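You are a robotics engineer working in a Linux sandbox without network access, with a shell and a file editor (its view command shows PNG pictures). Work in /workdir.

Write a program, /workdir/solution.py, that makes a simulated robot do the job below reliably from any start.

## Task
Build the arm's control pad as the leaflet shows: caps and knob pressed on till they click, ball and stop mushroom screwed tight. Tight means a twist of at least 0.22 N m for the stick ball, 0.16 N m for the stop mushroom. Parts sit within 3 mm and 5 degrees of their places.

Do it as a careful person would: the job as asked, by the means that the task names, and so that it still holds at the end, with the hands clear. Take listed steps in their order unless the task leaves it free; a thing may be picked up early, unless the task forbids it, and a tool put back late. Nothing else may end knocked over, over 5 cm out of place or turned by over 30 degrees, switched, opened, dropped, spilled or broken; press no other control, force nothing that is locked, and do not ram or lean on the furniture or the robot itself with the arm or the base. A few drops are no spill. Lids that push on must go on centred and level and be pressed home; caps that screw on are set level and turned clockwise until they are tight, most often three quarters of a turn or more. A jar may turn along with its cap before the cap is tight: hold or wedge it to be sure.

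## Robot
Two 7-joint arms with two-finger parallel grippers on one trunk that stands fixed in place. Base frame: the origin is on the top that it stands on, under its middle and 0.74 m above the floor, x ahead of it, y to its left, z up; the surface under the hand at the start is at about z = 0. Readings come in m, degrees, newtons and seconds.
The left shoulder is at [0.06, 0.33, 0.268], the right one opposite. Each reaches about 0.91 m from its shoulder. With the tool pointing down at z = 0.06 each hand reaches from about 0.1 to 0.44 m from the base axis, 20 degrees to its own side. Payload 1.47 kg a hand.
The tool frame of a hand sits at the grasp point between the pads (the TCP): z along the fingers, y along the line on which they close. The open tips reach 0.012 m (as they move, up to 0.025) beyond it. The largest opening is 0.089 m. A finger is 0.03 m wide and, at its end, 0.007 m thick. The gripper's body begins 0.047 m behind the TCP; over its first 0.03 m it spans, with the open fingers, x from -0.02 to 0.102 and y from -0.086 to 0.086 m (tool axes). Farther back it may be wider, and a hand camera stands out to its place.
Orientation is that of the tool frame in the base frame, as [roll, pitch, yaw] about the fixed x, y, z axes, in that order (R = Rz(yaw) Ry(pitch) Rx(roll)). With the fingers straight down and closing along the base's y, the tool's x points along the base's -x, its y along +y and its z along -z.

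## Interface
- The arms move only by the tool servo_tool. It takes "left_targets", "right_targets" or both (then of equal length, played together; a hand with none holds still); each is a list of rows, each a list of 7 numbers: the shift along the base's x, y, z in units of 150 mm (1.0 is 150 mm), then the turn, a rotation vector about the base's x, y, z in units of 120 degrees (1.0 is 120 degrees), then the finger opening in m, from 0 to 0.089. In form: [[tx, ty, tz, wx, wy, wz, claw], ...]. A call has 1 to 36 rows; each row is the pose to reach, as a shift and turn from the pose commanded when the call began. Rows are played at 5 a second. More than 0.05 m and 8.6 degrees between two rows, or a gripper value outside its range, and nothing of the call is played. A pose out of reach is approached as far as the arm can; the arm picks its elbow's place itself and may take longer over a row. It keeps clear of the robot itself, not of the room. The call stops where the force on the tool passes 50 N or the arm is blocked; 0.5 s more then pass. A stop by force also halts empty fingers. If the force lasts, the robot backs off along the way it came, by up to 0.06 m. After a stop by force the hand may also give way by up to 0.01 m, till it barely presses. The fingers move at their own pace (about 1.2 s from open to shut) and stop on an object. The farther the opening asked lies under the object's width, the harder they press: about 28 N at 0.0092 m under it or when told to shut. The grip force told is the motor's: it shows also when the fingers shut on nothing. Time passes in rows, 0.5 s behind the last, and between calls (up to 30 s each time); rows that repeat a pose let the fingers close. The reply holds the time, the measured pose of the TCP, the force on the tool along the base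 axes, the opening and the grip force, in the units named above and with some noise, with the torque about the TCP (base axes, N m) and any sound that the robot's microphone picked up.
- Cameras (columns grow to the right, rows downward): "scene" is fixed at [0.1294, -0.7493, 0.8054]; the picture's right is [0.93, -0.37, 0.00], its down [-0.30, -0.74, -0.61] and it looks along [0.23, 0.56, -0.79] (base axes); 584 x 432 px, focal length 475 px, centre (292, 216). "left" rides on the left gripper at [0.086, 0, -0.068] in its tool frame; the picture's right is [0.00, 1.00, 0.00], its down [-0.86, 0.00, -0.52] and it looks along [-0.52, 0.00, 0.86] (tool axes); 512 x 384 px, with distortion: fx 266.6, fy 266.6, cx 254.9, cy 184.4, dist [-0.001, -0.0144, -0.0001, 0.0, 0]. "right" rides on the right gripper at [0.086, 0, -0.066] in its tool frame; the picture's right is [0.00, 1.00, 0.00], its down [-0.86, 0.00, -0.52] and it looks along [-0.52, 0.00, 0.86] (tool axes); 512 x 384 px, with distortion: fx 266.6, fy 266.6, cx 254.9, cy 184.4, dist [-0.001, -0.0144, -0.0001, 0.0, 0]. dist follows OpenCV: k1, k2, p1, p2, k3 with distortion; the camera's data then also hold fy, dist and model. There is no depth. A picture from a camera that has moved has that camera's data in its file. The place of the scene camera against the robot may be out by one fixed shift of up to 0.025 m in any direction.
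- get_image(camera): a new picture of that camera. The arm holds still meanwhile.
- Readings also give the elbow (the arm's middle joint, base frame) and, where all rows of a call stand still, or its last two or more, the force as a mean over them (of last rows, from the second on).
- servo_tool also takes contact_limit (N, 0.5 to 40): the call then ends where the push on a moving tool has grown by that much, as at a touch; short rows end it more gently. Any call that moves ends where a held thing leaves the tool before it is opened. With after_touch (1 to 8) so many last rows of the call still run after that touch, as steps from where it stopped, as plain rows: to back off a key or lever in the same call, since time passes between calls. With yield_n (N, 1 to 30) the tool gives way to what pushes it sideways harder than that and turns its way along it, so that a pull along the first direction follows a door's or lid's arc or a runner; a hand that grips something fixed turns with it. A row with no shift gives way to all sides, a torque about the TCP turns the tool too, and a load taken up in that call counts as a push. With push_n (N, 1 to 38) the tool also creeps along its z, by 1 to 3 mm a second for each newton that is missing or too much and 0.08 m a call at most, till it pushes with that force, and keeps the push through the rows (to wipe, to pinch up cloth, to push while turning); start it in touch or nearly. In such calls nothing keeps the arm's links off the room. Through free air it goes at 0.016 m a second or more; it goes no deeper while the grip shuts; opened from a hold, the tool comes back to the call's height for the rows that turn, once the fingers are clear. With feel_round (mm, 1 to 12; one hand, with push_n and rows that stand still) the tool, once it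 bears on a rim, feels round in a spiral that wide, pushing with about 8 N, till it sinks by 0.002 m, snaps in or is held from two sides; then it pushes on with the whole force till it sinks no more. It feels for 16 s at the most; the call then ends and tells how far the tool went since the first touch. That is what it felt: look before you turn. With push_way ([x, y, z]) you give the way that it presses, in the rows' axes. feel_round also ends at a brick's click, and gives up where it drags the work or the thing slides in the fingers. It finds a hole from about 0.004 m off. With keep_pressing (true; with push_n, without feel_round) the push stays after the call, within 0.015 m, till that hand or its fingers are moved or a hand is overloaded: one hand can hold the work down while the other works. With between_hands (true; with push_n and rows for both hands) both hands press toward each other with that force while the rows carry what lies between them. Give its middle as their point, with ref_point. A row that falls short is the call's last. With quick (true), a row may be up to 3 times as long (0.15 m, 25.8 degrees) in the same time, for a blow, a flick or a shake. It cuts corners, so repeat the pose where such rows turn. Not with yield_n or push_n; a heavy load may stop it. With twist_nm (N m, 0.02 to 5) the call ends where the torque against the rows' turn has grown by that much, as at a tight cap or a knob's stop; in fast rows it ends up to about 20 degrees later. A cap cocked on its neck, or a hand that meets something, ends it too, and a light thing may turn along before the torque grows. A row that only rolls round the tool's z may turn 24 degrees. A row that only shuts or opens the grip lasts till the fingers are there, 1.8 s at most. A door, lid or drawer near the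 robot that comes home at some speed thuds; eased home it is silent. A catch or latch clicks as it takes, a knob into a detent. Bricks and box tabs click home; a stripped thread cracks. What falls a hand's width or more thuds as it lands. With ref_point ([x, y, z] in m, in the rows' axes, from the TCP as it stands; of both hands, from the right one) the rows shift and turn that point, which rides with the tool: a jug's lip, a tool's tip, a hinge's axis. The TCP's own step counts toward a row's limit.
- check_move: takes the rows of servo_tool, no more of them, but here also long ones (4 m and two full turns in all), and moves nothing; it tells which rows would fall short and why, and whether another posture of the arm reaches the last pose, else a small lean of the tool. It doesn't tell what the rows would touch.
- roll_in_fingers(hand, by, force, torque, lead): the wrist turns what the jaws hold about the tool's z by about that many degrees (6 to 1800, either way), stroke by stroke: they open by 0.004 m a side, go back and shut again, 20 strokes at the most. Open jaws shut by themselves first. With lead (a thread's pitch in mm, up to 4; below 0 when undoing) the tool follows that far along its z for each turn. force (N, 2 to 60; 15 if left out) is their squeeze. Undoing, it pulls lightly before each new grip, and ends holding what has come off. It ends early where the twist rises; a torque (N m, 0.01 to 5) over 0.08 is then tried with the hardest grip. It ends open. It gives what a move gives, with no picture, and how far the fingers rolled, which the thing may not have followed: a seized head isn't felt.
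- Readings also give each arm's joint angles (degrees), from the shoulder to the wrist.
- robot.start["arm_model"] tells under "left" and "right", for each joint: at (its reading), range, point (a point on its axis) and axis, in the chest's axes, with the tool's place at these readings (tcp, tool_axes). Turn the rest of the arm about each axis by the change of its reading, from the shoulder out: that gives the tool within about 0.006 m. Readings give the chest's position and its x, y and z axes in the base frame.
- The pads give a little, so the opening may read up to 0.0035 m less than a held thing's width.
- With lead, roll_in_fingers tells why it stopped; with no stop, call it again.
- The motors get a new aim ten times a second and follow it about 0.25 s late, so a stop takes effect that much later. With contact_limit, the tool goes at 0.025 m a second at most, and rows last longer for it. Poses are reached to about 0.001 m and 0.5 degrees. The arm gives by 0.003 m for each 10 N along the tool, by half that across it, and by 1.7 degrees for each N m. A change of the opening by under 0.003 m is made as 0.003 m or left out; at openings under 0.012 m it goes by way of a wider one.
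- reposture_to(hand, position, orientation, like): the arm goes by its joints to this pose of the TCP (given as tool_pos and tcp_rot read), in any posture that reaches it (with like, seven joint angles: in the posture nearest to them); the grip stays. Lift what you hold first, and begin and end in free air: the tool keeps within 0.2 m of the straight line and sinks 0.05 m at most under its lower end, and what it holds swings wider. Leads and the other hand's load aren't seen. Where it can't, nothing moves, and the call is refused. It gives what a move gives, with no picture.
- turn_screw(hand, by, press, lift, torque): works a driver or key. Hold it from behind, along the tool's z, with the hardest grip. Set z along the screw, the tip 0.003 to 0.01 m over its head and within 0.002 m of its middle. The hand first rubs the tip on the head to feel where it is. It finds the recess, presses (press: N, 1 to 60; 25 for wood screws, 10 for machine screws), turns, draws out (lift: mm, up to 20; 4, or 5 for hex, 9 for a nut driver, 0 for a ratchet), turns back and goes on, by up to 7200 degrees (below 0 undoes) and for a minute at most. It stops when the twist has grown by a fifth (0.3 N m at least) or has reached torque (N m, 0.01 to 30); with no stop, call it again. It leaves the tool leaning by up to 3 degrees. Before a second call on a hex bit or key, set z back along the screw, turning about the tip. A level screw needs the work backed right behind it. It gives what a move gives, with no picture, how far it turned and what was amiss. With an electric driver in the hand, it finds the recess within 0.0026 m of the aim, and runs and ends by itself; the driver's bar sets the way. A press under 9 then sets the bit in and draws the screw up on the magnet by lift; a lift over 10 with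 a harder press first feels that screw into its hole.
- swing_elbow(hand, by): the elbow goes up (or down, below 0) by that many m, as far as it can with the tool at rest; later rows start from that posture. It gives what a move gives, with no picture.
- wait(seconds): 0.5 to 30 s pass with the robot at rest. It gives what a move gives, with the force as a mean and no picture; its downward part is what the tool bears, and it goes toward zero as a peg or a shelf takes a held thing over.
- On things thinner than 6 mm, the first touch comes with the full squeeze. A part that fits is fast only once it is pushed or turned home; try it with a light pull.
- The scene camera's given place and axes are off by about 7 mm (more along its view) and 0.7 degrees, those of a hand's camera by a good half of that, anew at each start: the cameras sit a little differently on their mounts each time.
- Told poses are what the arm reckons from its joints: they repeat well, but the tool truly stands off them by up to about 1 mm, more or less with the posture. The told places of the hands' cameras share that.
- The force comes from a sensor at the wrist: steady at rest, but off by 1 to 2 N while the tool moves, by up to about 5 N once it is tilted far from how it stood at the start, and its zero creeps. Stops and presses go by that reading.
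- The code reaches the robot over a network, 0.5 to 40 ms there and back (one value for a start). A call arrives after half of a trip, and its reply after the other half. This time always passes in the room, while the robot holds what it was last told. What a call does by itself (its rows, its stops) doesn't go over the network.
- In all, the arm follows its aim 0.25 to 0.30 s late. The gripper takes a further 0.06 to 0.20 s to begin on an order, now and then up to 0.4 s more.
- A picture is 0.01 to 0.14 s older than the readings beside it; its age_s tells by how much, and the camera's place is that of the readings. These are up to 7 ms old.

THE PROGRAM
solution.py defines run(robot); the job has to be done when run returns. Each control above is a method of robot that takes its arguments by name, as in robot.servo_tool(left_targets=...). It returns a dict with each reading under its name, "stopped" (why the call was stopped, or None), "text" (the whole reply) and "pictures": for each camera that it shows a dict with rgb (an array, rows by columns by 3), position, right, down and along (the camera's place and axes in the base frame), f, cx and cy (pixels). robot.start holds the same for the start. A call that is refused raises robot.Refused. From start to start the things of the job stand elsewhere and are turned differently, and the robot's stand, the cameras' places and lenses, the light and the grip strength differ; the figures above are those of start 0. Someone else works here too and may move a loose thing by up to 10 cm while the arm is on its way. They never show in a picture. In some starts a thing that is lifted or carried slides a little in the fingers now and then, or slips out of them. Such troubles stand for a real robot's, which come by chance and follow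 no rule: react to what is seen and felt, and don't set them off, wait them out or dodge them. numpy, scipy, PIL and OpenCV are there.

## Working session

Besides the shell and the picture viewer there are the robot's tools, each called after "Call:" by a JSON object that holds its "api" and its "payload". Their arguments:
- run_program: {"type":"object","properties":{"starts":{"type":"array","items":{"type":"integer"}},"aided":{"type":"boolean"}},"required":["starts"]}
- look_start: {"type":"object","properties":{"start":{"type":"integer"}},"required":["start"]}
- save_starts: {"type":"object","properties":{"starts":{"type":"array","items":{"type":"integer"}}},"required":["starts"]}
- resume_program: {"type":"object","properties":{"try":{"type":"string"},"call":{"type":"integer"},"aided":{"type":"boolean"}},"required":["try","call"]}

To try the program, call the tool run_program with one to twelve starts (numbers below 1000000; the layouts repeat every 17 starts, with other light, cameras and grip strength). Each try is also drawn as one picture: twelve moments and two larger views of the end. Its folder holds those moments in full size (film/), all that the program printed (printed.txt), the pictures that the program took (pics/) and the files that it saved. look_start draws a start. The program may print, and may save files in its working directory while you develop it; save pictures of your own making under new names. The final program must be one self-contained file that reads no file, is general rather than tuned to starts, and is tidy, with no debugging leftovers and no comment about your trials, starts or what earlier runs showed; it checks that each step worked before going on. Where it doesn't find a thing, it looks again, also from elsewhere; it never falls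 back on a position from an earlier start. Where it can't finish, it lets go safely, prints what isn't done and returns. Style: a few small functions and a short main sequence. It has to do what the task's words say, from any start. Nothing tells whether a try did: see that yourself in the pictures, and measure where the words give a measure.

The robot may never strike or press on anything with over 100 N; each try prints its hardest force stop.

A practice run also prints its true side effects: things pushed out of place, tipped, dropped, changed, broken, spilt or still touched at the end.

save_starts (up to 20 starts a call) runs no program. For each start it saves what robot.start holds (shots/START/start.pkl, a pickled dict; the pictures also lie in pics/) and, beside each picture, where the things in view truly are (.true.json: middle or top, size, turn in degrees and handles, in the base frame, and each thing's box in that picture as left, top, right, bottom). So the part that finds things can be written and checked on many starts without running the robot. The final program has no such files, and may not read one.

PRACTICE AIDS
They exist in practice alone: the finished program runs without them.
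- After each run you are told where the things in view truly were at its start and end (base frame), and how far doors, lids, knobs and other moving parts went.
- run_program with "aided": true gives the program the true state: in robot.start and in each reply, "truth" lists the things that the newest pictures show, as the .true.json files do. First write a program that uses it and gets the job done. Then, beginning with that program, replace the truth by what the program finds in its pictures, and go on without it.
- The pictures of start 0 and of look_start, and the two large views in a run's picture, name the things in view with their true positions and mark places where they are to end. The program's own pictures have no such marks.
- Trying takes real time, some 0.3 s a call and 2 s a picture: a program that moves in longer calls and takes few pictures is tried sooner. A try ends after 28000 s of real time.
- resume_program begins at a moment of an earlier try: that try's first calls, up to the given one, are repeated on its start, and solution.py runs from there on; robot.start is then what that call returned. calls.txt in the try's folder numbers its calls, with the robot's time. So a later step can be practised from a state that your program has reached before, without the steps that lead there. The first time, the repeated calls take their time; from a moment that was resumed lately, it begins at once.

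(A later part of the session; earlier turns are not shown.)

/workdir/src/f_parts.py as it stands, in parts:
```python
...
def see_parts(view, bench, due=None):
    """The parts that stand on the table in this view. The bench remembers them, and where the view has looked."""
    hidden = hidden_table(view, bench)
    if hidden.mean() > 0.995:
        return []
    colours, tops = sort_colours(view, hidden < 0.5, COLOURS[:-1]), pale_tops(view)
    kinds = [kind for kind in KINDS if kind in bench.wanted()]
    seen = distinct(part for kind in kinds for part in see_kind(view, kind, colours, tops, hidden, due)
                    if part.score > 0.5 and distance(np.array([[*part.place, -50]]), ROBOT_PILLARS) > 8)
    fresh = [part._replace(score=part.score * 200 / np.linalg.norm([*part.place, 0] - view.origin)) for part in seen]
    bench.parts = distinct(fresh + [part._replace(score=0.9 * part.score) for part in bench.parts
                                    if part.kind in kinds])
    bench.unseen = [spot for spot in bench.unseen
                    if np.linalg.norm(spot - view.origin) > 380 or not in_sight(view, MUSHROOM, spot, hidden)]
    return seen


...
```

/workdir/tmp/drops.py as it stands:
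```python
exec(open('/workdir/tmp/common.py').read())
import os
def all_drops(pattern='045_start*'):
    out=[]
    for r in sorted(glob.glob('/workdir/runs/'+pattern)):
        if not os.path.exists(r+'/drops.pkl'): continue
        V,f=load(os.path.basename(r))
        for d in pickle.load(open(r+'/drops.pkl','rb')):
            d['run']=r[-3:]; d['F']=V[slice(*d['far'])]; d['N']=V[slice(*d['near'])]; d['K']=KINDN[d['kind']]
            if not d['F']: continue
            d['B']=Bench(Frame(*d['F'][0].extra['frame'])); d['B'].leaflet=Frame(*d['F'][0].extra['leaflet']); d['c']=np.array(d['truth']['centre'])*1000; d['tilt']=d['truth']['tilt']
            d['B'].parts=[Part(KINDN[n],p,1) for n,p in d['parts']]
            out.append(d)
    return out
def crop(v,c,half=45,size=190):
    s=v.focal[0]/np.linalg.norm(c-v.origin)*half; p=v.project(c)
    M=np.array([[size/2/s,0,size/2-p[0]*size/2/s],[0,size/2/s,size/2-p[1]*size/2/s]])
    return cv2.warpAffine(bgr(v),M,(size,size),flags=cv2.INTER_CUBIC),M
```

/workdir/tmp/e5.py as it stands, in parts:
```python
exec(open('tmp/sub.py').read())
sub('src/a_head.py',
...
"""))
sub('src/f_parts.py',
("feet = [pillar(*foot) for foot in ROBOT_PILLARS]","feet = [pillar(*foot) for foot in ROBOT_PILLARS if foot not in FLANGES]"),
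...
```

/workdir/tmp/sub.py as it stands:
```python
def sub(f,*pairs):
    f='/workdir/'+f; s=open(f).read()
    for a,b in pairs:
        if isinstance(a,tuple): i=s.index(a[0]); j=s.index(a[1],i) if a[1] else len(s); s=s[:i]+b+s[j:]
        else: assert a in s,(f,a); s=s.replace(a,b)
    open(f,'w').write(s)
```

```bash
cd /workdir; cat src/j_fallen.py; cat tmp/t83.py tmp/t84.py
```

```text
# ---------------------------------------------------------------- seeing a part that has fallen

# A part that may lie anyhow: how well it fits the pictures, its middle, its tilt and the bearing in which it is tilted.
Fallen = namedtuple("Fallen", "kind score middle tilt way")
ROUGH_LIES = [(0, 0), (180, 0), *product((50, 130), range(0, 360, 90)), *product([90], range(0, 180, 45))]


def lies(step):
    """Tilts with their bearings, spread evenly by this step."""
    return [(tilt, way) for tilt in range(0, 181, step)
            for way in np.linspace(0, 360, int(360 / step * unit(tilt)[1]) + 1, endpoint=False)]


@lru_cache(None)
def rims(kind, tilt, way):
    """Circles on a tilted part, from its middle: its underside, its profile, and the mouths of its hole."""
    hole = kind.bore[0][0] if kind.bore else 3.5
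    corners = [*kind.corners, (hole, 0), (hole if kind.bore else 0, kind.height)]
    turn = Rotation.from_euler("ZY", [way, tilt], degrees=True).as_matrix()
    return np.array([circle(radius, height - kind.height / 2)[::8] for radius, height in corners]) @ turn.T


def grain(image, noise):
    """For each pixel the direction of the edge there, as the cosine and sine of twice its angle, and its weight."""
    dy, dx = np.gradient(np.atleast_3d(cv2.GaussianBlur(np.float32(image), (0, 0), 0.8)), axis=(0, 1))
    doubled = ((dx + 1j * dy) ** 2).sum(-1)
    doubled /= abs(doubled) + noise ** 2
    return doubled.real, doubled.imag, abs(doubled)


def sketch(kind, circles, far, half):
    """A part's body, edges and hole as seen along z from so far away. All lengths are in pixels."""
    def filled(corners):
        image = np.zeros((2 * half + 1, 2 * half + 1), np.uint8)
        return cv2.fillConvexPoly(image, corners, 100 * bool(np.ptp(corners, axis=0).any()), cv2.LINE_AA, 4) / 100

    flat = np.int32(16 * (circles[..., :2] / (1 + circles[..., 2:] / far) + half))
    end, hole, far_hole = map(filled, flat[[0, -2, -1] if circles[0, :, 2].mean() < 0 else [-3, -1, -2]])
    solid = filled(cv2.convexHull(flat.reshape(-1, 2))) * (1 - hole * (far_hole if kind in (RING, COLLAR) else 1))
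    return np.float32([solid, *grain(solid * (1 + 0.3 * (end - hole)), 0.1), hole])


def mirroring(view):
    """The pixels that may show the sleeve on the console: it mirrors the room, and so looks a little warmer."""
    rgb, around = cv2.GaussianBlur(view.rgb, (0, 0), 1), np.float32(cv2.medianBlur(np.uint8(view.rgb), 51))
    change = warmth(rgb) - warmth(around)
    return (0.02 < change) & (change < 0.15) & (rgb[..., 1] > 0.5 * around[..., 1])


def evidence(view, bench, kind, floor, but=None):
    """For each pixel whether its colour speaks for a stray part on this floor or against it, and whether it counts.
    Things known to stand on the floor don't count, but for the one at a place."""
    table = hidden_table(view, bench) < 0.5
    colours = sort_colours(view, table | (table.mean() < 0.005), COLOURS)
    own, plain = having(colours, alike(kind)) & (kind is not SLEEVE), having(colours, [WOOD, GREY])
    signs = 0.5 * (mirroring(view) & ~table) if kind is SLEEVE else np.select([own, plain], [1, -1], -0.3)
    known = bench.fittings() | bench.loose(but) | dict.fromkeys(FLANGES, CAPS["HOME"].colour)
    like, unlike = (cover(view, *(pillar(*shape) for shape in known if (known[shape] in alike(kind)) == same))
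                    for same in (True, False))
    counts = np.maximum((1 - unlike) * (table | (floor > 0)), cv2.dilate(np.float32(own), np.ones((7, 7))))
    counts *= (1 - like) * (1 - hidden_room(view, bench))
    return np.float32(np.dstack([signs * counts, counts]))


def rewards(view, signs, kind, pixels, step):
    """What a sketch's body, edges and hole gain at these pixels, which lie a step apart on the part."""
    (colour, counts), rgb = view.sample(pixels, signs).transpose(2, 0, 1), view.sample(pixels)
    grey = rgb.mean(-1)
    dark = np.clip(1 - (grey + 5) / (cv2.medianBlur(np.uint8(grey), int(16 / step) | 1) + 5.0), -0.1, 0.5) - 0.12
    cos, sin, _ = grain(1.6 * rgb - grey[..., None], step * np.median(view.rgb[::8, ::8]) / 18)
    edge = counts * step / (14 * kind.radius)
    return np.float32([colour * step ** 2 / (np.pi * kind.radius ** 2), cos * edge, sin * edge, -0.25 * edge,
                       dark * counts * step ** 2 / 38 * (not kind.bore or 0.5 * (kind is SLEEVE))])


def agreement(view, signs, kind, middles, shapes, step):
    """How well each of the shapes, put at each of the middles, fits a view."""
    centre = middles.mean(0)
    far = np.linalg.norm(centre - view.origin) / step
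    axes = Rotation.align_vectors([centre - view.origin], [UP])[0].as_matrix()
    local = (middles - centre) @ axes / step
    shifts = np.int32(np.round(local[:, :2] / (1 + local[:, 2:] / far)))
    half, slack = int((np.hypot(kind.radius, kind.height / 2) + 2) / step), abs(shifts).max()
    layers = rewards(view, signs, kind, view.project(centre + grid([half + slack] * 2, 1) * step @ axes.T), step)
    sketches = np.array([sketch(kind, shape @ axes / step, far, half) for shape in shapes])
    fits = np.tensordot(sliding_window_view(layers, sketches.shape[1:])[0], sketches, ([2, 3, 4], [1, 2, 3]))
    return fits[shifts[:, 1] + slack, shifts[:, 0] + slack]


def unhidden(view, bench, points):
    """Whether the camera sees past the console to these points."""
    rays = view.origin - points
    return bench.floor(points + rays * np.maximum(TOP - points[:, 2:], 0) / rays[:, 2:]) <= bench.floor(points)


def match(sights, bench, kind, centre, reach, options, step):
    """The place within reach of the centre, and the lie, that fit all views best and rest on what is below."""
    middles = centre + list(product(*(np.arange(-each, each + 0.01, 1.5 * step) for each in reach)))
    shapes = np.array([rims(kind, *lie) for lie in options])
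    fits = np.array([agreement(view, signs, kind, middles, shapes, step) for view, signs in sights])
    shown = np.array([unhidden(view, bench, middles) for view, _ in sights])[..., None]
    scores = (fits * shown).sum(0) / np.maximum(shown.sum(0), 2)
    aloft = (middles[:, 2] - bench.floor(middles))[:, None] + shapes[..., 2].min((1, 2))
    scores -= np.interp(aloft, [-6, -0.5, 0.5, 3], [0.5, 0, 0, 0.03])
    place, lie = np.unravel_index(scores.argmax(), scores.shape)
    return Fallen(kind, scores[place, lie], middles[place], *options[lie])


def scan(views, bench, kind, spot):
    """The middles of the best matches for a stray part on the table and on the console round a spot."""
    sights = {floor: [(view, evidence(view, bench, kind, floor)) for view in views] for floor in (0, TOP)}
    step, middles = 1.0 if kind is SLEEVE else 1.5, []
    found = [match(sights[floor], bench, kind, tile + (floor + 19) * UP, (24, 24, 12), ROUGH_LIES, step)
             for tile in spot + grid((120, 120), 48.0).reshape(-1, 3)
             for floor in set(bench.floor(tile + grid((24, 24), 24.0)).flat)]
    for fallen in sorted(found, key=lambda fallen: -fallen.score):
        if fallen.score > 0.05 and all(np.linalg.norm(fallen.middle - middle) > 25 for middle in middles):
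            middles.append(fallen.middle)
    return middles[:3]


def fit_closely(views, bench, kind, guess):
    sights = [(view, evidence(view, bench, kind, bench.floor(guess), guess[:2])) for view in views]
    rough = match(sights, bench, kind, guess, (11, 11, 11), lies(30), 1.2)
    return match(sights, bench, kind, rough.middle, (4, 4, 5), lies(15), 0.7)
exec(open('/workdir/tmp/drops.py').read())
class R:
    class Refused(Exception): pass
V,f=load('050_start810'); B=Bench(f); B.leaflet=Frame(*V[-1].extra['leaflet']); B.done=STEPS[:9]
r=R(); r.start=pickle.load(open('shots/11/start.pkl','rb')); arms=[Arm(r,x) for x in BASES]; arms[0].other,arms[1].other=arms[::-1]; arm=arms[1]
arm.other.joints=next(postures(arm.other,B,Pose(330,bearing(B.frame[:2]-arm.other.base),900,180,-100))); p,_,arm.other.axes=arm.other.chain.forward(arm.other.joints); arm.other.at=p[-1]; arm.gap=52
for g,pose,held in islice(stray_grips(arm,B,Fallen(CAPS['TURN'],1,np.array([65.,-249,10]),0,0)),40):
    pt=raised(*pose.cartesian(arm.base)); aside=(pose.azimuth-bearing(pt[:2]-arm.base)+180)%360-180
    ps=next(postures(arm,B,arm.pose_at(pt,pose.roll+aside,pose.lean),pose),None)
    w=pose.cartesian(arm.base,back=240)[0]; P=swept([pose.cartesian(arm.base),(pt,pose.cartesian(arm.base)[1])],52)
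    print(np.round(g),np.round(pose),'wrist',np.linalg.norm(w[:2]-arm.base).round(),'col',distance(P,[(60,-330,48,310)]).round(),None if ps is None else ps.round())
exec(open('/workdir/tmp/drops.py').read())
n=0; bad=[]; good=0; t0=time.time()
for r in sorted(glob.glob('runs/05[012]*/log.pkl')+glob.glob('runs/04[89]*/log.pkl')):
    V,f=load(r.split('/')[1]); k=0
    for v in V[1::2]:
        if not v.truth or not v.extra['frame'] or v.extra['held']: continue
        if not any(v.inside(v.project(np.r_[b,14]),10) and np.linalg.norm(np.r_[b,0]-v.origin)<430 for b in BASES.values()): continue
        B=Bench(Frame(*v.extra['frame'])); B.leaflet=Frame(*V[-1].extra['leaflet']); n+=1; k+=1
        if k>22: break
        for p in see_parts(v,B):
            if min(np.linalg.norm(p.place-b) for b in BASES.values())<115:
                if any(np.linalg.norm(np.array(t['centre'][:2])*1000-p.place)<8 for t in v.truth): good+=1
                else: bad.append((r[5:17],v.call,p.kind.name,p.place.round(),round(p.score,2)))
    if time.time()-t0>480: break
print(n,'views',good,'true',bad)
```

```bash
cd /workdir; export OMP_NUM_THREADS=1; python3 - <<'E'
exec(open('tmp/sub.py').read())
sub('src/f_parts.py',("ROBOT_PILLARS) > 8)","ROBOT_PILLARS) > 12)"))
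E
./build.sh final; python3 tmp/lint.py | tail -4; awk 'length>120' solution.py; diff tmp/final_053.py solution.py; cp solution.py tmp/final_054.py
```

```text
1649 solution.py
undefined []
unused {'run'}
unused methods ['__init__', '__init__', '__init__', '__init__']
unused attrs set()
31,33c31,33
< ROBOT_PILLARS = [(0, 0, 48, 110), (45, 0, 32, 120), (-50, 0, 35, 130),
<                  *((x + dx, y, radius, height) for x, y in BASES.values()
<                    for dx, radius, height in ((0, 64, 14), (0, 48, 310), (-70, 28, 60)))]
---
> FLANGES = [(x, y, 64, 14) for x, y in BASES.values()]
> ROBOT_PILLARS = [(0, 0, 48, 110), (45, 0, 32, 120), (-50, 0, 35, 130), *FLANGES,
>                  *(foot for x, y in BASES.values() for foot in ((x, y, 48, 310), (x - 70, y, 28, 60)))]
770c770
<     """A mask of the fingers, the robot's feet and mast, the leaflet, and all that lies beyond the table."""
---
>     """A mask of the fingers, the robot's tall feet and mast, the leaflet, and all that lies beyond the table."""
774c774
<     feet = [pillar(*foot) for foot in ROBOT_PILLARS]
---
>     feet = [pillar(*foot) for foot in ROBOT_PILLARS if foot not in FLANGES]
889c889
<                     if part.score > 0.5 and distance(np.array([[*part.place, -50]]), ROBOT_PILLARS) > 8)
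---
>                     if part.score > 0.5 and distance(np.array([[*part.place, -50]]), ROBOT_PILLARS) > 12)
1395c1395
<     known = bench.fittings() | bench.loose(but)
---
>     known = bench.fittings() | bench.loose(but) | dict.fromkeys(FLANGES, CAPS["HOME"].colour)
```

Call:
{"api": "run_program", "payload": {"starts": [6018,6019,6020,6021,6022,6023,6024,6025,6026,6027,6028,6029], "aided": false}}

```text
start 6018: the program ran to its end; ended at 890 s after 525 calls; force stops 0; side effects: none; picture: runs/054_start6018/film.png
truly, at the start (base frame, m): pad console middle [0.352, -0.195, 0.04], turned -87.0 degrees; button ring middle [0.253, -0.518, 0.006], turned 93.0 degrees; button ring middle [0.171, -0.308, 0.006], turned -104.0 degrees; button ring middle [0.15, -0.053, 0.006], turned -10.0 degrees; button ring middle [0.5, -0.157, 0.006], turned 84.0 degrees; button ring middle [0.479, -0.086, 0.006], turned -145.0 degrees; dust disc middle [0.507, 0.049, 0.006], turned 91.0 degrees; stick sleeve middle [0.211, -0.049, 0.011], turned 83.0 degrees; stop collar middle [0.427, -0.411, 0.006], turned -138.0 degrees; button cap middle [0.233, 0.052, 0.01], turned 47.0 degrees; button cap middle [0.17, -0.468, 0.01], turned -93.0 degrees; button cap middle [0.227, -0.259, 0.01], turned -99.0 degrees; button cap middle [0.485, -0.309, 0.01], turned 145.0 degrees; stick ball middle [0.456, -0.498, 0.016], turned -130.0 degrees; stop mushroom middle [0.254, -0.422, 0.014], turned -144.0 degrees; speed knob middle [0.469, -0.012, 0.01], turned -110.0 degrees
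truly, at the end (base frame, m): pad console middle [0.352, -0.195, 0.04], turned -87.0 degrees; button ring middle [0.322, -0.296, 0.042], turned -130.0 degrees; button ring middle [0.319, -0.247, 0.042], turned -37.0 degrees; button ring middle [0.316, -0.197, 0.042], turned 50.0 degrees; button ring middle [0.377, -0.244, 0.042], turned 126.0 degrees; button ring middle [0.374, -0.194, 0.042], turned -73.0 degrees; dust disc middle [0.326, -0.111, 0.042], turned -17.0 degrees; stick sleeve middle [0.325, -0.111, 0.059], turned -49.0 degrees; stop collar middle [0.394, -0.304, 0.042], turned -34.0 degrees; button cap middle [0.316, -0.197, 0.055], turned 75.0 degrees; button cap middle [0.319, -0.247, 0.055], turned 64.0 degrees; button cap middle [0.321, -0.297, 0.055], turned -27.0 degrees; button cap middle [0.374, -0.194, 0.055], turned -63.0 degrees; button cap middle [0.377, -0.244, 0.055], turned -49.0 degrees; stick ball middle [0.325, -0.111, 0.085], turned 136.0 degrees; stop mushroom middle [0.394, -0.305, 0.063], turned -20.0 degrees
Trying again: the white cap does not go onto the HOME post.
Trying again: the amber cap is not where it was seen.
Trying again: the amber cap is not where it was seen.
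The control pad is built.

start 6019: the program ran to its end; ended at 833 s after 491 calls; force stops 0; side effects: none; picture: runs/054_start6019/film.png
truly, at the start (base frame, m): pad console middle [0.354, 0.194, 0.04], turned -134.0 degrees; button ring middle [0.065, 0.078, 0.006], turned -56.0 degrees; button ring middle [0.226, 0.271, 0.006], turned 91.0 degrees; button ring middle [0.452, 0.372, 0.006], turned -90.0 degrees; button ring middle [0.328, -0.042, 0.006], turned -128.0 degrees; button ring middle [0.302, 0.469, 0.006], turned 120.0 degrees; dust disc middle [0.613, 0.378, 0.006], turned 26.0 degrees; stick sleeve middle [0.21, 0.063, 0.011], turned -121.0 degrees; stop collar middle [0.093, -0.087, 0.006], turned -41.0 degrees; button cap middle [0.553, 0.289, 0.01], turned -25.0 degrees; button cap middle [0.466, 0.112, 0.01], turned -177.0 degrees; button cap middle [0.084, 0.162, 0.01], turned -148.0 degrees; button cap middle [0.176, 0.362, 0.01], turned -98.0 degrees; stop mushroom middle [0.11, 0.01, 0.014], turned -62.0 degrees; speed knob middle [0.524, 0.354, 0.01], turned -45.0 degrees; leaflet middle [0.559, -0.022, 0.133], turned -137.0 degrees
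truly, at the end (base frame, m): pad console middle [0.354, 0.194, 0.04], turned -134.0 degrees; button ring middle [0.37, 0.18, 0.042], turned -71.0 degrees; button ring middle [0.335, 0.144, 0.042], turned 162.0 degrees; button ring middle [0.258, 0.148, 0.042], turned -70.0 degrees; button ring middle [0.293, 0.183, 0.042], turned 122.0 degrees; button ring middle [0.328, 0.219, 0.042], turned 136.0 degrees; dust disc middle [0.397, 0.271, 0.042], turned -111.0 degrees; stick sleeve middle [0.397, 0.271, 0.059], turned -144.0 degrees; stop collar middle [0.302, 0.088, 0.042], turned 91.0 degrees; button cap middle [0.328, 0.219, 0.055], turned 26.0 degrees; button cap middle [0.293, 0.184, 0.055], turned 49.0 degrees; button cap middle [0.258, 0.148, 0.055], turned -122.0 degrees; button cap middle [0.369, 0.179, 0.055], turned -20.0 degrees; button cap middle [0.335, 0.143, 0.055], turned -66.0 degrees; stick ball middle [0.397, 0.271, 0.085], turned -57.0 degrees; stop mushroom middle [0.302, 0.089, 0.063], turned 67.0 degrees
The control pad is built.

start 6020: the program ran to its end; ended at 834 s after 478 calls; force stops 0; side effects: none; picture: runs/054_start6020/film.png
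truly, at the start (base frame, m): pad console middle [0.36, -0.25, 0.04], turned -90.0 degrees; button ring middle [0.465, -0.499, 0.006], turned 49.0 degrees; button ring middle [0.489, 0.042, 0.006], turned -97.0 degrees; button ring middle [0.185, 0.036, 0.006], turned 126.0 degrees; button ring middle [0.251, -0.431, 0.006], turned -6.0 degrees; button ring middle [0.51, -0.288, 0.006], turned -35.0 degrees; dust disc middle [0.307, -0.012, 0.006], turned 176.0 degrees; stick sleeve middle [0.199, -0.239, 0.011], turned -47.0 degrees; stop collar middle [0.38, -0.535, 0.006], turned -121.0 degrees; button cap middle [0.226, -0.159, 0.01], turned 65.0 degrees; button cap middle [0.348, -0.458, 0.01], turned 79.0 degrees; button cap middle [0.089, -0.049, 0.01], turned -178.0 degrees; button cap middle [0.196, -0.372, 0.01], turned -175.0 degrees; button cap middle [0.25, 0.067, 0.01], turned 82.0 degrees; stick ball middle [0.217, -0.315, 0.016], turned 50.0 degrees; stop mushroom middle [0.507, -0.38, 0.014], turned -75.0 degrees
truly, at the end (base frame, m): pad console middle [0.36, -0.25, 0.04], turned -90.0 degrees; button ring middle [0.324, -0.25, 0.042], turned 162.0 degrees; button ring middle [0.324, -0.35, 0.042], turned -47.0 degrees; button ring middle [0.324, -0.3, 0.042], turned 146.0 degrees; button ring middle [0.382, -0.3, 0.042], turned 172.0 degrees; button ring middle [0.382, -0.25, 0.042], turned 12.0 degrees; dust disc middle [0.338, -0.165, 0.042], turned 33.0 degrees; stick sleeve middle [0.338, -0.165, 0.059], turned -172.0 degrees; stop collar middle [0.396, -0.362, 0.042], turned 2.0 degrees; button cap middle [0.324, -0.25, 0.055], turned 119.0 degrees; button cap middle [0.324, -0.3, 0.055], turned -136.0 degrees; button cap middle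 [0.324, -0.35, 0.055], turned -168.0 degrees; button cap middle [0.382, -0.25, 0.055], turned -66.0 degrees; button cap middle [0.382, -0.3, 0.055], turned 107.0 degrees; stick ball middle [0.338, -0.165, 0.085], turned -117.0 degrees; stop mushroom middle [0.396, -0.362, 0.063], turned 27.0 degrees
The control pad is built.

start 6021: the program ran to its end; ended at 868 s after 511 calls; force stops 0; side effects: none; picture: runs/054_start6021/film.png
truly, at the start (base frame, m): pad console middle [0.356, -0.3, 0.04], turned -90.0 degrees; button ring middle [0.42, -0.484, 0.006], turned -52.0 degrees; button ring middle [0.5, -0.289, 0.006], turned -138.0 degrees; button ring middle [0.369, -0.104, 0.006], turned -122.0 degrees; button ring middle [0.476, -0.129, 0.006], turned -88.0 degrees; button ring middle [0.445, 0.007, 0.006], turned -85.0 degrees; dust disc middle [0.341, 0.148, 0.006], turned -129.0 degrees; stick sleeve middle [0.246, -0.032, 0.011], turned 9.0 degrees; button cap middle [0.162, -0.194, 0.01], turned 61.0 degrees; button cap middle [0.093, -0.253, 0.01], turned 69.0 degrees; button cap middle [0.309, -0.057, 0.01], turned 148.0 degrees; button cap middle [0.384, -0.58, 0.01], turned -152.0 degrees; button cap middle [0.579, 0.012, 0.01], turned -65.0 degrees; stick ball middle [0.235, -0.499, 0.016], turned 21.0 degrees; stop mushroom middle [0.177, -0.267, 0.014], turned -163.0 degrees; speed knob middle [0.443, -0.07, 0.01], turned -71.0 degrees
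truly, at the end (base frame, m): pad console middle [0.356, -0.3, 0.04], turned -90.0 degrees; button ring middle [0.32, -0.349, 0.042], turned 121.0 degrees; button ring middle [0.32, -0.299, 0.042], turned 157.0 degrees; button ring middle [0.378, -0.299, 0.042], turned -108.0 degrees; button ring middle [0.378, -0.35, 0.042], turned -65.0 degrees; button ring middle [0.32, -0.4, 0.042], turned -38.0 degrees; dust disc middle [0.335, -0.214, 0.042], turned 82.0 degrees; stick sleeve middle [0.334, -0.215, 0.059], turned -139.0 degrees; stop collar middle [0.392, -0.412, 0.042], turned 94.0 degrees; button cap middle [0.32, -0.299, 0.055], turned 98.0 degrees; button cap middle [0.32, -0.349, 0.055], turned -175.0 degrees; button cap middle [0.319, -0.399, 0.055], turned -169.0 degrees; button cap middle [0.378, -0.3, 0.055], turned -25.0 degrees; button cap middle [0.378, -0.35, 0.055], turned -58.0 degrees; stick ball middle [0.334, -0.214, 0.085], turned -54.0 degrees; stop mushroom middle [0.391, -0.412, 0.063], turned -108.0 degrees
The control pad is built.

start 6022: the program ran to its end; ended at 1549 s after 1018 calls; force stops 0; side effects: none; picture: runs/054_start6022/film.png
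truly, at the start (base frame, m): pad console middle [0.352, -0.212, 0.04], turned -97.0 degrees; button ring middle [0.187, -0.252, 0.006], turned -13.0 degrees; button ring middle [0.161, 0.135, 0.006], turned 166.0 degrees; button ring middle [0.349, 0.156, 0.006], turned 14.0 degrees; button ring middle [0.118, -0.082, 0.006], turned 53.0 degrees; button ring middle [0.35, -0.006, 0.006], turned 31.0 degrees; dust disc middle [0.221, -0.001, 0.006], turned 85.0 degrees; stick sleeve middle [0.273, -0.408, 0.011], turned 8.0 degrees; stop collar middle [0.252, -0.546, 0.006], turned 17.0 degrees; button cap middle [0.184, -0.152, 0.01], turned 74.0 degrees; button cap middle [0.553, -0.478, 0.01], turned 68.0 degrees; button cap middle [0.497, -0.132, 0.01], turned -82.0 degrees; button cap middle [0.484, -0.184, 0.01], turned 157.0 degrees; button cap middle [0.508, 0.005, 0.01], turned 59.0 degrees; stick ball middle [0.49, -0.464, 0.016], turned 87.0 degrees; stop mushroom middle [0.431, -0.455, 0.014], turned 90.0 degrees
truly, at the end (base frame, m): pad console middle [0.346, -0.213, 0.04], turned -99.0 degrees; button ring middle [0.311, -0.207, 0.042], turned 41.0 degrees; button ring middle [0.295, -0.305, 0.042], turned 172.0 degrees; button ring middle [0.303, -0.256, 0.042], turned 99.0 degrees; button ring middle [0.36, -0.265, 0.042], turned 48.0 degrees; button ring middle [0.368, -0.216, 0.042], turned 63.0 degrees; dust disc middle [0.221, -0.001, 0.006], turned 85.0 degrees; stick sleeve middle [0.273, -0.408, 0.011], turned 8.0 degrees; stop collar middle [0.364, -0.329, 0.042], turned 143.0 degrees; button cap middle [0.311, -0.207, 0.055], turned 99.0 degrees; button cap middle [0.303, -0.257, 0.055], turned -65.0 degrees; button cap middle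 [0.295, -0.306, 0.055], turned -27.0 degrees; button cap middle [0.368, -0.217, 0.055], turned -162.0 degrees; button cap middle [0.36, -0.266, 0.055], turned 102.0 degrees; stick ball middle [0.49, -0.464, 0.016], turned 87.0 degrees; stop mushroom middle [0.381, -0.456, 0.014], turned -89.0 degrees
Trying again: the ring has moved in the fingers.
Trying again: the mushroom does not go onto the STOP post.
Trying again: the mushroom does not go onto the STOP post.
Trying again: the mushroom is no longer in the fingers.
Trying again: the mushroom does not go onto the STOP post.
Trying again: the mushroom does not go onto the STOP post.
Trying again: the mushroom does not go onto the STOP post.
Trying again: the mushroom does not go onto the STOP post.
Trying again: the mushroom does not go onto the STOP post.
Trying again: the mushroom does not go onto the STOP post.
Trying again: the mushroom does not go onto the STOP post.
Trying again: the mushroom does not go onto the STOP post.
Trying again: the mushroom does not go onto the STOP post.
Stopped: the mushroom does not get home on the STOP post. Not done: mushroom on STOP, dust disc on MOVE, sleeve on MOVE, ball on MOVE

start 6023: the program ran to its end; ended at 882 s after 504 calls; force stops 0; side effects: none; picture: runs/054_start6023/film.png
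truly, at the start (base frame, m): pad console middle [0.316, 0.163, 0.04], turned -134.0 degrees; button ring middle [0.358, 0.014, 0.006], turned -178.0 degrees; button ring middle [0.173, 0.303, 0.006], turned -51.0 degrees; button ring middle [0.516, 0.464, 0.006], turned 114.0 degrees; button ring middle [0.475, 0.133, 0.006], turned -3.0 degrees; dust disc middle [0.281, 0.397, 0.006], turned 60.0 degrees; stick sleeve middle [0.175, -0.083, 0.011], turned -137.0 degrees; stop collar middle [0.097, 0.166, 0.006], turned 140.0 degrees; button cap middle [0.24, 0.276, 0.01], turned -70.0 degrees; button cap middle [0.185, 0.204, 0.01], turned 62.0 degrees; button cap middle [0.125, 0.032, 0.01], turned 170.0 degrees; button cap middle [0.068, 0.081, 0.01], turned 166.0 degrees; button cap middle [0.532, 0.283, 0.01], turned -61.0 degrees; stick ball middle [0.222, -0.06, 0.016], turned -146.0 degrees; stop mushroom middle [0.304, -0.053, 0.014], turned -34.0 degrees; speed knob middle [0.525, 0.349, 0.01], turned -79.0 degrees
truly, at the end (base frame, m): pad console middle [0.316, 0.163, 0.04], turned -134.0 degrees; button ring middle [0.297, 0.113, 0.042], turned -124.0 degrees; button ring middle [0.291, 0.188, 0.042], turned 8.0 degrees; button ring middle [0.256, 0.153, 0.042], turned 144.0 degrees; button ring middle [0.221, 0.117, 0.042], turned 94.0 degrees; button ring middle [0.332, 0.148, 0.042], turned 38.0 degrees; dust disc middle [0.36, 0.239, 0.042], turned -91.0 degrees; stick sleeve middle [0.36, 0.24, 0.059], turned -117.0 degrees; stop collar middle [0.264, 0.058, 0.042], turned -96.0 degrees; button cap middle [0.29, 0.189, 0.055], turned -5.0 degrees; button cap middle [0.255, 0.153, 0.055], turned 150.0 degrees; button cap middle [0.22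, 0.117, 0.055], turned -156.0 degrees; button cap middle [0.332, 0.148, 0.055], turned 150.0 degrees; button cap middle [0.297, 0.112, 0.055], turned 31.0 degrees; stick ball middle [0.36, 0.239, 0.085], turned 118.0 degrees; stop mushroom middle [0.263, 0.058, 0.063], turned -138.0 degrees
Trying again: the ring is not where it was seen.
The control pad is built.

start 6024: the program ran to its end; ended at 847 s after 500 calls; force stops 0; side effects: none; picture: runs/054_start6024/film.png
truly, at the start (base frame, m): pad console middle [0.348, 0.111, 0.04], turned -135.0 degrees; button ring middle [0.145, -0.081, 0.006], turned 152.0 degrees; button ring middle [0.497, 0.444, 0.006], turned 77.0 degrees; button ring middle [0.413, 0.466, 0.006], turned -122.0 degrees; button ring middle [0.464, 0.297, 0.006], turned -25.0 degrees; button ring middle [0.65, 0.243, 0.006], turned -31.0 degrees; dust disc middle [0.533, 0.213, 0.006], turned 39.0 degrees; stick sleeve middle [0.124, 0.105, 0.011], turned -83.0 degrees; stop collar middle [0.192, -0.03, 0.006], turned -43.0 degrees; button cap middle [0.294, 0.234, 0.01], turned 93.0 degrees; button cap middle [0.174, -0.189, 0.01], turned 142.0 degrees; button cap middle [0.209, 0.207, 0.01], turned 52.0 degrees; button cap middle [0.377, -0.042, 0.01], turned 56.0 degrees; button cap middle [0.505, 0.089, 0.01], turned 114.0 degrees; stick ball middle [0.113, 0.022, 0.016], turned 148.0 degrees; stop mushroom middle [0.039, -0.146, 0.014], turned 109.0 degrees
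truly, at the end (base frame, m): pad console middle [0.347, 0.111, 0.04], turned -135.0 degrees; button ring middle [0.286, 0.101, 0.042], turned -65.0 degrees; button ring middle [0.322, 0.136, 0.042], turned 107.0 degrees; button ring middle [0.328, 0.06, 0.042], turned -98.0 degrees; button ring middle [0.363, 0.096, 0.042], turned 26.0 degrees; button ring middle [0.251, 0.066, 0.042], turned 23.0 degrees; dust disc middle [0.391, 0.187, 0.042], turned -102.0 degrees; stick sleeve middle [0.391, 0.187, 0.059], turned -143.0 degrees; stop collar middle [0.294, 0.006, 0.042], turned 113.0 degrees; button cap middle [0.322, 0.137, 0.055], turned 10.0 degrees; button cap middle [0.287, 0.101, 0.055], turned -95.0 degrees; button cap middle [0.251, 0.066, 0.055], turned 132.0 degrees; button cap middle [0.363, 0.096, 0.055], turned -180.0 degrees; button cap middle [0.328, 0.06, 0.055], turned -90.0 degrees; stick ball middle [0.392, 0.187, 0.085], turned -48.0 degrees; stop mushroom middle [0.294, 0.006, 0.063], turned -113.0 degrees
Trying again: the purple cap has moved in the fingers.
The control pad is built.

start 6025: the program ran to its end; ended at 948 s after 571 calls; force stops 0; side effects: none; picture: runs/054_start6025/film.png
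truly, at the start (base frame, m): pad console middle [0.34, -0.221, 0.04], turned -88.0 degrees; button ring middle [0.552, -0.514, 0.006], turned 4.0 degrees; button ring middle [0.153, 0.077, 0.006], turned 173.0 degrees; button ring middle [0.173, -0.216, 0.006], turned 14.0 degrees; button ring middle [0.276, 0.054, 0.006], turned -101.0 degrees; button ring middle [0.481, -0.062, 0.006], turned -179.0 degrees; dust disc middle [0.287, 0.134, 0.006], turned 52.0 degrees; stop collar middle [0.206, -0.394, 0.006], turned -59.0 degrees; button cap middle [0.211, -0.153, 0.01], turned 29.0 degrees; button cap middle [0.374, -0.569, 0.01], turned -64.0 degrees; button cap middle [0.497, -0.236, 0.01], turned 138.0 degrees; button cap middle [0.313, -0.571, 0.01], turned 102.0 degrees; button cap middle [0.45, 0.021, 0.01], turned 13.0 degrees; stick ball middle [0.29, -0.432, 0.016], turned 83.0 degrees; stop mushroom middle [0.484, -0.382, 0.014], turned 64.0 degrees; speed knob middle [0.498, -0.118, 0.01], turned -42.0 degrees
truly, at the end (base frame, m): pad console middle [0.34, -0.221, 0.04], turned -89.0 degrees; button ring middle [0.307, -0.323, 0.042], turned 97.0 degrees; button ring middle [0.305, -0.272, 0.042], turned -171.0 degrees; button ring middle [0.363, -0.27, 0.042], turned 56.0 degrees; button ring middle [0.304, -0.222, 0.042], turned -71.0 degrees; button ring middle [0.362, -0.22, 0.042], turned -48.0 degrees; dust disc middle [0.316, -0.137, 0.042], turned -101.0 degrees; stop collar middle [0.379, -0.332, 0.042], turned 65.0 degrees; button cap middle [0.304, -0.222, 0.055], turned -49.0 degrees; button cap middle [0.305, -0.272, 0.055], turned 65.0 degrees; button cap middle [0.307, -0.322, 0.055], turned 77.0 degrees; button cap middle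 [0.362, -0.221, 0.055], turned -64.0 degrees; button cap middle [0.363, -0.271, 0.055], turned 63.0 degrees; stick ball middle [0.316, -0.137, 0.085], turned -99.0 degrees; stop mushroom middle [0.379, -0.332, 0.063], turned -163.0 degrees; speed knob middle [0.39, -0.158, 0.05], turned 172.0 degrees
Trying again: the white cap is not where it was seen.
Trying again: the ball does not go onto the MOVE post.
The control pad is built.

start 6026: the program ran to its end; ended at 878 s after 514 calls; force stops 0; side effects: none; picture: runs/054_start6026/film.png
truly, at the start (base frame, m): pad console middle [0.354, -0.201, 0.04], turned -91.0 degrees; button ring middle [0.083, -0.246, 0.006], turned 40.0 degrees; button ring middle [0.315, 0.055, 0.006], turned -5.0 degrees; button ring middle [0.444, 0.158, 0.006], turned -86.0 degrees; button ring middle [0.484, -0.029, 0.006], turned -127.0 degrees; button ring middle [0.478, 0.098, 0.006], turned -84.0 degrees; dust disc middle [0.145, 0.038, 0.006], turned -83.0 degrees; stick sleeve middle [0.52, -0.397, 0.011], turned 91.0 degrees; stop collar middle [0.496, -0.222, 0.006], turned 1.0 degrees; button cap middle [0.101, -0.1, 0.01], turned 124.0 degrees; button cap middle [0.432, -0.598, 0.01], turned -153.0 degrees; button cap middle [0.083, 0.052, 0.01], turned 88.0 degrees; button cap middle [0.198, -0.38, 0.01], turned 80.0 degrees; button cap middle [0.223, -0.104, 0.01], turned -3.0 degrees; stick ball middle [0.393, -0.438, 0.016], turned -107.0 degrees; speed knob middle [0.421, 0.024, 0.01], turned 132.0 degrees
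truly, at the end (base frame, m): pad console middle [0.354, -0.201, 0.04], turned -91.0 degrees; button ring middle [0.317, -0.3, 0.042], turned 96.0 degrees; button ring middle [0.376, -0.251, 0.042], turned 89.0 degrees; button ring middle [0.317, -0.25, 0.042], turned -47.0 degrees; button ring middle [0.376, -0.201, 0.042], turned -82.0 degrees; button ring middle [0.318, -0.2, 0.042], turned -42.0 degrees; dust disc middle [0.333, -0.115, 0.042], turned 128.0 degrees; stick sleeve middle [0.333, -0.115, 0.059], turned 29.0 degrees; stop collar middle [0.388, -0.313, 0.042], turned 36.0 degrees; button cap middle [0.318, -0.2, 0.055], turned 143.0 degrees; button cap middle [0.317, -0.25, 0.055], turned -28.0 degrees; button cap middle [0.316, -0.3, 0.055], turned 92.0 degrees; button cap middle [0.376, -0.201, 0.055], turned -171.0 degrees; button cap middle [0.375, -0.251, 0.055], turned 51.0 degrees; stick ball middle [0.333, -0.116, 0.085], turned 155.0 degrees; stop mushroom middle [0.388, -0.313, 0.063], turned -42.0 degrees
Trying again: the ring has moved in the fingers.
Trying again: the fingers did not shut on the ring.
The control pad is built.

start 6027: the program ran to its end; ended at 1269 s after 691 calls; force stops 0; side effects: none; picture: runs/054_start6027/film.png
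truly, at the start (base frame, m): pad console middle [0.36, -0.2, 0.04], turned -90.0 degrees; button ring middle [0.184, -0.288, 0.006], turned -118.0 degrees; button ring middle [0.181, -0.199, 0.006], turned -39.0 degrees; button ring middle [0.209, 0.023, 0.006], turned -147.0 degrees; button ring middle [0.494, -0.261, 0.006], turned 65.0 degrees; button ring middle [0.369, 0.057, 0.006], turned 158.0 degrees; dust disc middle [0.442, 0.009, 0.006], turned 144.0 degrees; stick sleeve middle [0.331, -0.506, 0.011], turned -134.0 degrees; stop collar middle [0.393, -0.422, 0.006], turned 135.0 degrees; button cap middle [0.311, -0.4, 0.01], turned 82.0 degrees; button cap middle [0.277, 0.163, 0.01], turned -23.0 degrees; button cap middle [0.286, -0.469, 0.01], turned -87.0 degrees; button cap middle [0.149, -0.041, 0.01], turned -70.0 degrees; stick ball middle [0.485, -0.184, 0.016], turned 29.0 degrees; stop mushroom middle [0.211, -0.448, 0.014], turned -20.0 degrees; speed knob middle [0.243, -0.09, 0.01], turned 167.0 degrees
truly, at the end (base frame, m): pad console middle [0.36, -0.2, 0.04], turned -90.0 degrees; button ring middle [0.324, -0.299, 0.042], turned -37.0 degrees; button ring middle [0.324, -0.2, 0.042], turned 19.0 degrees; button ring middle [0.324, -0.249, 0.042], turned -124.0 degrees; button ring middle [0.382, -0.199, 0.042], turned 106.0 degrees; button ring middle [0.382, -0.25, 0.042], turned -163.0 degrees; dust disc middle [0.338, -0.115, 0.042], turned 13.0 degrees; stick sleeve middle [0.338, -0.115, 0.059], turned 167.0 degrees; stop collar middle [0.396, -0.311, 0.042], turned -100.0 degrees; button cap middle [0.324, -0.2, 0.055], turned -107.0 degrees; button cap middle [0.324, -0.25, 0.055], turned -61.0 degrees; button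 cap middle [0.324, -0.3, 0.055], turned 58.0 degrees; button cap middle [0.382, -0.2, 0.055], turned 25.0 degrees; button cap middle [0.382, -0.25, 0.055], turned -3.0 degrees; stick ball middle [0.338, -0.115, 0.085], turned -88.0 degrees; stop mushroom middle [0.396, -0.312, 0.063], turned -162.0 degrees
Trying again: the green cap is no longer in the fingers.
Trying again: the amber cap has moved in the fingers.
Trying again: the blue cap is no longer in the fingers.
Trying again: the blue cap is no longer in the fingers.
Trying again: the mushroom has moved in the fingers.
The control pad is built.

start 6028: the program ran to its end; ended at 847 s after 494 calls; force stops 0; side effects: none; picture: runs/054_start6028/film.png
truly, at the start (base frame, m): pad console middle [0.354, -0.229, 0.04], turned -93.0 degrees; button ring middle [0.583, -0.489, 0.006], turned 68.0 degrees; button ring middle [0.513, -0.13, 0.006], turned -49.0 degrees; button ring middle [0.474, 0.062, 0.006], turned 144.0 degrees; button ring middle [0.503, -0.325, 0.006], turned -10.0 degrees; button ring middle [0.312, -0.012, 0.006], turned -68.0 degrees; dust disc middle [0.06, -0.091, 0.006], turned -84.0 degrees; stick sleeve middle [0.48, -0.438, 0.011], turned -159.0 degrees; stop collar middle [0.107, -0.438, 0.006], turned -63.0 degrees; button cap middle [0.225, -0.194, 0.01], turned 97.0 degrees; button cap middle [0.23, -0.493, 0.01], turned 29.0 degrees; button cap middle [0.174, -0.196, 0.01], turned 165.0 degrees; button cap middle [0.169, -0.085, 0.01], turned 135.0 degrees; stick ball middle [0.407, -0.452, 0.016], turned 74.0 degrees; stop mushroom middle [0.317, -0.445, 0.014], turned 3.0 degrees; speed knob middle [0.556, 0.114, 0.01], turned 133.0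 degrees
truly, at the end (base frame, m): pad console middle [0.353, -0.229, 0.04], turned -93.0 degrees; button ring middle [0.376, -0.23, 0.042], turned -6.0 degrees; button ring middle [0.312, -0.326, 0.042], turned -168.0 degrees; button ring middle [0.373, -0.28, 0.042], turned -64.0 degrees; speed knob middle [0.409, -0.17, 0.05], turned -1.0 degrees
The control pad is built.

start 6029: the program ran to its end; ended at 772 s after 456 calls; force stops 0; side effects: none; picture: runs/054_start6029/film.png
truly, at the start (base frame, m): pad console middle [0.346, -0.211, 0.04], turned -92.0 degrees; button ring middle [0.495, -0.293, 0.006], turned 97.0 degrees; button ring middle [0.321, -0.016, 0.006], turned -155.0 degrees; button ring middle [0.479, -0.079, 0.006], turned 163.0 degrees; button ring middle [0.194, -0.15, 0.006], turned 78.0 degrees; button ring middle [0.372, 0.082, 0.006], turned -14.0 degrees; dust disc middle [0.314, 0.161, 0.006], turned -114.0 degrees; button cap middle [0.177, 0.125, 0.01], turned -83.0 degrees; button cap middle [0.065, -0.249, 0.01], turned 172.0 degrees; button cap middle [0.578, -0.426, 0.01], turned 162.0 degrees; button cap middle [0.223, 0.025, 0.01], turned -176.0 degrees; stick ball middle [0.318, -0.466, 0.016], turned 88.0 degrees; stop mushroom middle [0.436, -0.423, 0.014], turned -127.0 degrees; speed knob middle [0.148, -0.094, 0.01], turned 156.0 degrees; leaflet middle [0.651, -0.16, 0.133], turned -84.0 degrees; small spool middle [0.74, 0.16, 0.527], turned -90.0 degrees
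truly, at the end (base frame, m): pad console middle [0.346, -0.211, 0.04], turned -92.0 degrees; button ring middle [0.367, -0.261, 0.042], turned -150.0 degrees; button ring middle [0.309, -0.26, 0.042], turned -137.0 degrees; button ring middle [0.369, -0.212, 0.042], turned 79.0 degrees; button ring middle [0.311, -0.209, 0.042], turned 113.0 degrees; button ring middle [0.307, -0.309, 0.042], turned 20.0 degrees; dust disc middle [0.328, -0.125, 0.042], turned 91.0 degrees; stop collar middle [0.378, -0.324, 0.042], turned -141.0 degrees; button cap middle [0.31, -0.21, 0.055], turned -71.0 degrees; button cap middle [0.309, -0.26, 0.055], turned 160.0 degrees; button cap middle [0.307, -0.31, 0.055], turned -176.0 degrees; button cap middle [0.368, -0.212, 0.055], turned 1.0 degrees; button cap middle [0.367, -0.262, 0.055], turned -153.0 degrees; stick ball middle [0.328, -0.125, 0.085], turned -37.0 degrees; stop mushroom middle [0.378, -0.324, 0.063], turned -37.0 degrees; speed knob middle [0.401, -0.151, 0.05], turned -6.0 degrees
The control pad is built.
```

```bash
cd /workdir; cat src/i_place.py; ls runs/054_start6022 | head; ls runs/054_start6022/pics | wc -l; head -c 1500 runs/054_start6022/calls.txt
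```

```text
# ---------------------------------------------------------------- fitting a part

def go_over(arm, bench, post):
    """Takes the hand over a post, with the camera toward the labels, and finds the console anew."""
    for _ in range(3):
        point = bench.post(post, TRAVEL)
        heading = bench.frame.yaw + (0 if POSTS[post][0] >= 0 else 180)
        rolls = [(heading + turn - bearing(point[:2] - arm.base)) % 360 for turn in (0, 180)]
        goals = [arm.pose_at(point, roll) for roll in rolls if 20 < roll < 340]
        if not any(travel(arm, bench, goal, goal._replace(height=62)) for goal in goals):
            break
        view = arm.look()
        bench.frame = locate_console(view, bench.frame) or bench.frame
        if np.linalg.norm(bench.post(post, TRAVEL) - point) < 10:
            return view
    raise Trouble(f"the hand does not get over the {post} post")


def check_hold(arm, view):
    """Measures where the part sits in the fingers, and makes sure that it has not slid."""
    kind, foot, _, gap = arm.held
    due = view.tool + view.tool_axes @ foot
    foot, share = fit_part(view, kind, due, own_fingers(view), 8, (5, 5, 0.01))
    least, most = (0.2, 3.0) if kind is SLEEVE else (0.55, 1.6)
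    if abs(arm.gap - gap) > 1.5 or share < least or np.linalg.norm(foot - due) > most:
        raise Trouble(f"the {kind.name} has moved in the fingers")
    if kind is not SLEEVE:
        arm.held = arm.held._replace(foot=(foot - view.tool) @ view.tool_axes)


def slip_on(arm, bench, post):
    """Lowers the part onto its post till it rests there, with a few newtons and giving way to sideways pushes."""
    kind = arm.held.kind
    for rise in (9, 4, 1.2):
        arm.shift(bench.post(post, kind.rim + rise) - foot_of(arm))
    rest = arm.force
    for _ in range(16 + int(kind.rim - kind.seat) // 2):
        height, push = foot_of(arm)[2], arm.force - rest
        if height < kind.seat + 1:
            return
        if kind.seat + 4 < height < kind.rim - 3 and push[2] < 1:
            arm.shift((kind.seat + 2 - height) * UP, step=1.0, contact_limit=4)
        else:
            arm.shift([*0.2 * push[:2], np.clip((push[2] - 5) / 2.4, -1.5, 0.5)])
    raise Trouble(f"the {kind.name} does not go onto the {post} post")


def clicks(arm, force):
    """Pushes down with this force and eases off. Tells whether a click has been heard."""
    arm.hold(8, push_n=force)
    arm.shift(force / 2.4 * UP)
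    arm.sync()
    return arm.clicked


def press(arm, kind):
    """Pushes the part home till it clicks: in the grip, and if that is too little, with the shut fingertips."""
    clicks(arm, 12)
    let_go(arm, 10)
    if not arm.clicked:
        arm.move(np.r_[arm.aim[:2], kind.seat + kind.height + tip_reach(0) + 4])
        arm.grip(0)
        arm.shift(-10 * UP, step=1.0, contact_limit=3)
    return arm.clicked or any(clicks(arm, force) for force in (20, 25, 30))


def screw(arm):
    """Turns the part down its thread and tightens it. Tells whether it went in and bears the twist asked for."""
    kind, (pitch, tight) = arm.held.kind, THREADS[arm.held.kind]
    arm.held, arm.opening, height = None, kind.width + 12, arm.at[2]
    for _ in range(4):
        arm.note(arm.robot.roll_in_fingers(hand=arm.side, by=1800, force=15, torque=0.12, lead=pitch))
        arm.sync()
        if arm.at[2] > height + 2 or arm.gap < kind.width:
            break
        if "twist" in (arm.stopped or "") and twist(arm, kind, 1.45 * tight) > 1.1 * tight:
            return arm.rolled > 540
    return False


def twist(arm, kind, enough):
    """Turns on in small steps with the hardest grip. Gives the twist that the wrist felt at least twice."""
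    arm.move(*arm.pose()._replace(roll=190, lean=0).cartesian(arm.base))
    rest, felt = arm.torque[2], [0, 0]
    arm.grip(kind.width - 15)
    while len(felt) < 20 and sorted(felt)[-2] < enough:
        arm.move(arm.aim, turn_z(-4) @ arm.aim_axes, twist_nm=5)
        felt.append(arm.torque[2] - rest)
    arm.grip(kind.width + 12)
    return sorted(felt)[-2]


def fasten(arm):
    """Leaves the part fast on its post and lifts the hand. Tells whether the part clicked or got tight as it should."""
    kind, fast = arm.held.kind, True
    if kind in THREADS:
        fast = screw(arm)
    elif kind is KNOB or kind in CAPS.values():
        fast = press(arm, kind)
    else:
        let_go(arm, 10)
    lift(arm)
    return fast


def sits_on(arm, bench, kind, post):
    """Looks whether the part is on its post. The sleeve shows only as a bright rim before the dark disc."""
    view, due = go_over(arm, bench, post), bench.post(post, kind.home)
    if kind is SLEEVE:
        rim, disc = (np.percentile(view.sample(view.project(due + ring)[None]).mean(-1), 25)
                     for ring in (circle(7, 20.5), circle(16, -10)))
        return rim > 2.5 * disc
    foot, share = fit_part(view, kind, due, own_fingers(view), 6, (5, 5, 0.01))
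    return share > 0.52 and np.linalg.norm(foot - due) < 3.5


def grip_on_post(arm, bench, kind, post):
    """Takes hold again of a part that sits on its post."""
    reach = kind.tips + tip_reach(kind.width)
    arm.grip(kind.width + 10)
    if not arm.move(bench.post(post, kind.seat + reach), step=4, contact_limit=5):
        raise Trouble(f"the fingers did not get down beside the {kind.name}")
    arm.grip(kind.width - 15)
    arm.held = Held(kind, reach * UP, 0, arm.gap)
calls.txt
film
film.png
pics
printed.txt
solution.py
438
1 0.0 s get_image
2 3.1 s reposture_to
3 5.1 s reposture_to
4 7.2 s reposture_to
5 9.3 s reposture_to
6 9.3 s get_image
7 15.7 s reposture_to
8 15.7 s get_image
9 16.8 s reposture_to
10 16.8 s get_image
11 19.3 s reposture_to
12 19.3 s get_image
13 20.4 s reposture_to
14 20.4 s get_image
15 22.9 s reposture_to
16 22.9 s get_image
17 24.0 s reposture_to
18 24.0 s get_image
19 26.5 s reposture_to
20 26.5 s get_image
21 27.6 s reposture_to
22 27.6 s get_image
23 40.5 s reposture_to
24 42.0 s servo_tool
25 42.0 s get_image
26 44.1 s servo_tool
27 44.2 s get_image
28 47.4 s servo_tool
29 48.9 s servo_tool
30 50.2 s servo_tool
31 52.2 s reposture_to
32 52.3 s get_image
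33 53.5 s servo_tool
34 54.5 s servo_tool
35 55.4 s servo_tool
36 56.3 s servo_tool
37 57.2 s servo_tool
38 58.2 s servo_tool
39 59.1 s servo_tool
40 60.0 s servo_tool
41 61.0 s servo_tool
42 61.9 s servo_tool
43 63.2 s servo_tool
44 64.3 s servo_tool
45 65.1 s reposture_to
46 65.1 s get_image
47 68.1 s reposture_to
48 69.5 s servo_tool
49 69.5 s get_image
50 71.2 s servo_tool
51 71.2 s get_image
52 74.8 s servo_tool
53 76.3 s servo_tool
54 77.6 s servo_tool
55 81.0 s reposture_to
56 81.0 s get_image
57 88.4 s servo_tool
58 91.3 s servo_tool
59 92.6 s servo_tool
60 93.9 s servo_tool
61 96.4 s reposture_to
62 98.6 s reposture_to
63 99.7 s servo_tool
64 99.7 s get_image
65 101.2 s servo_tool
66 101.2 s get_image
67 104.3 s servo_tool
68 106.0 s servo_tool
69 107.4 s servo_tool
70 108.8 s reposture_to
71 110.1 s repostu
```

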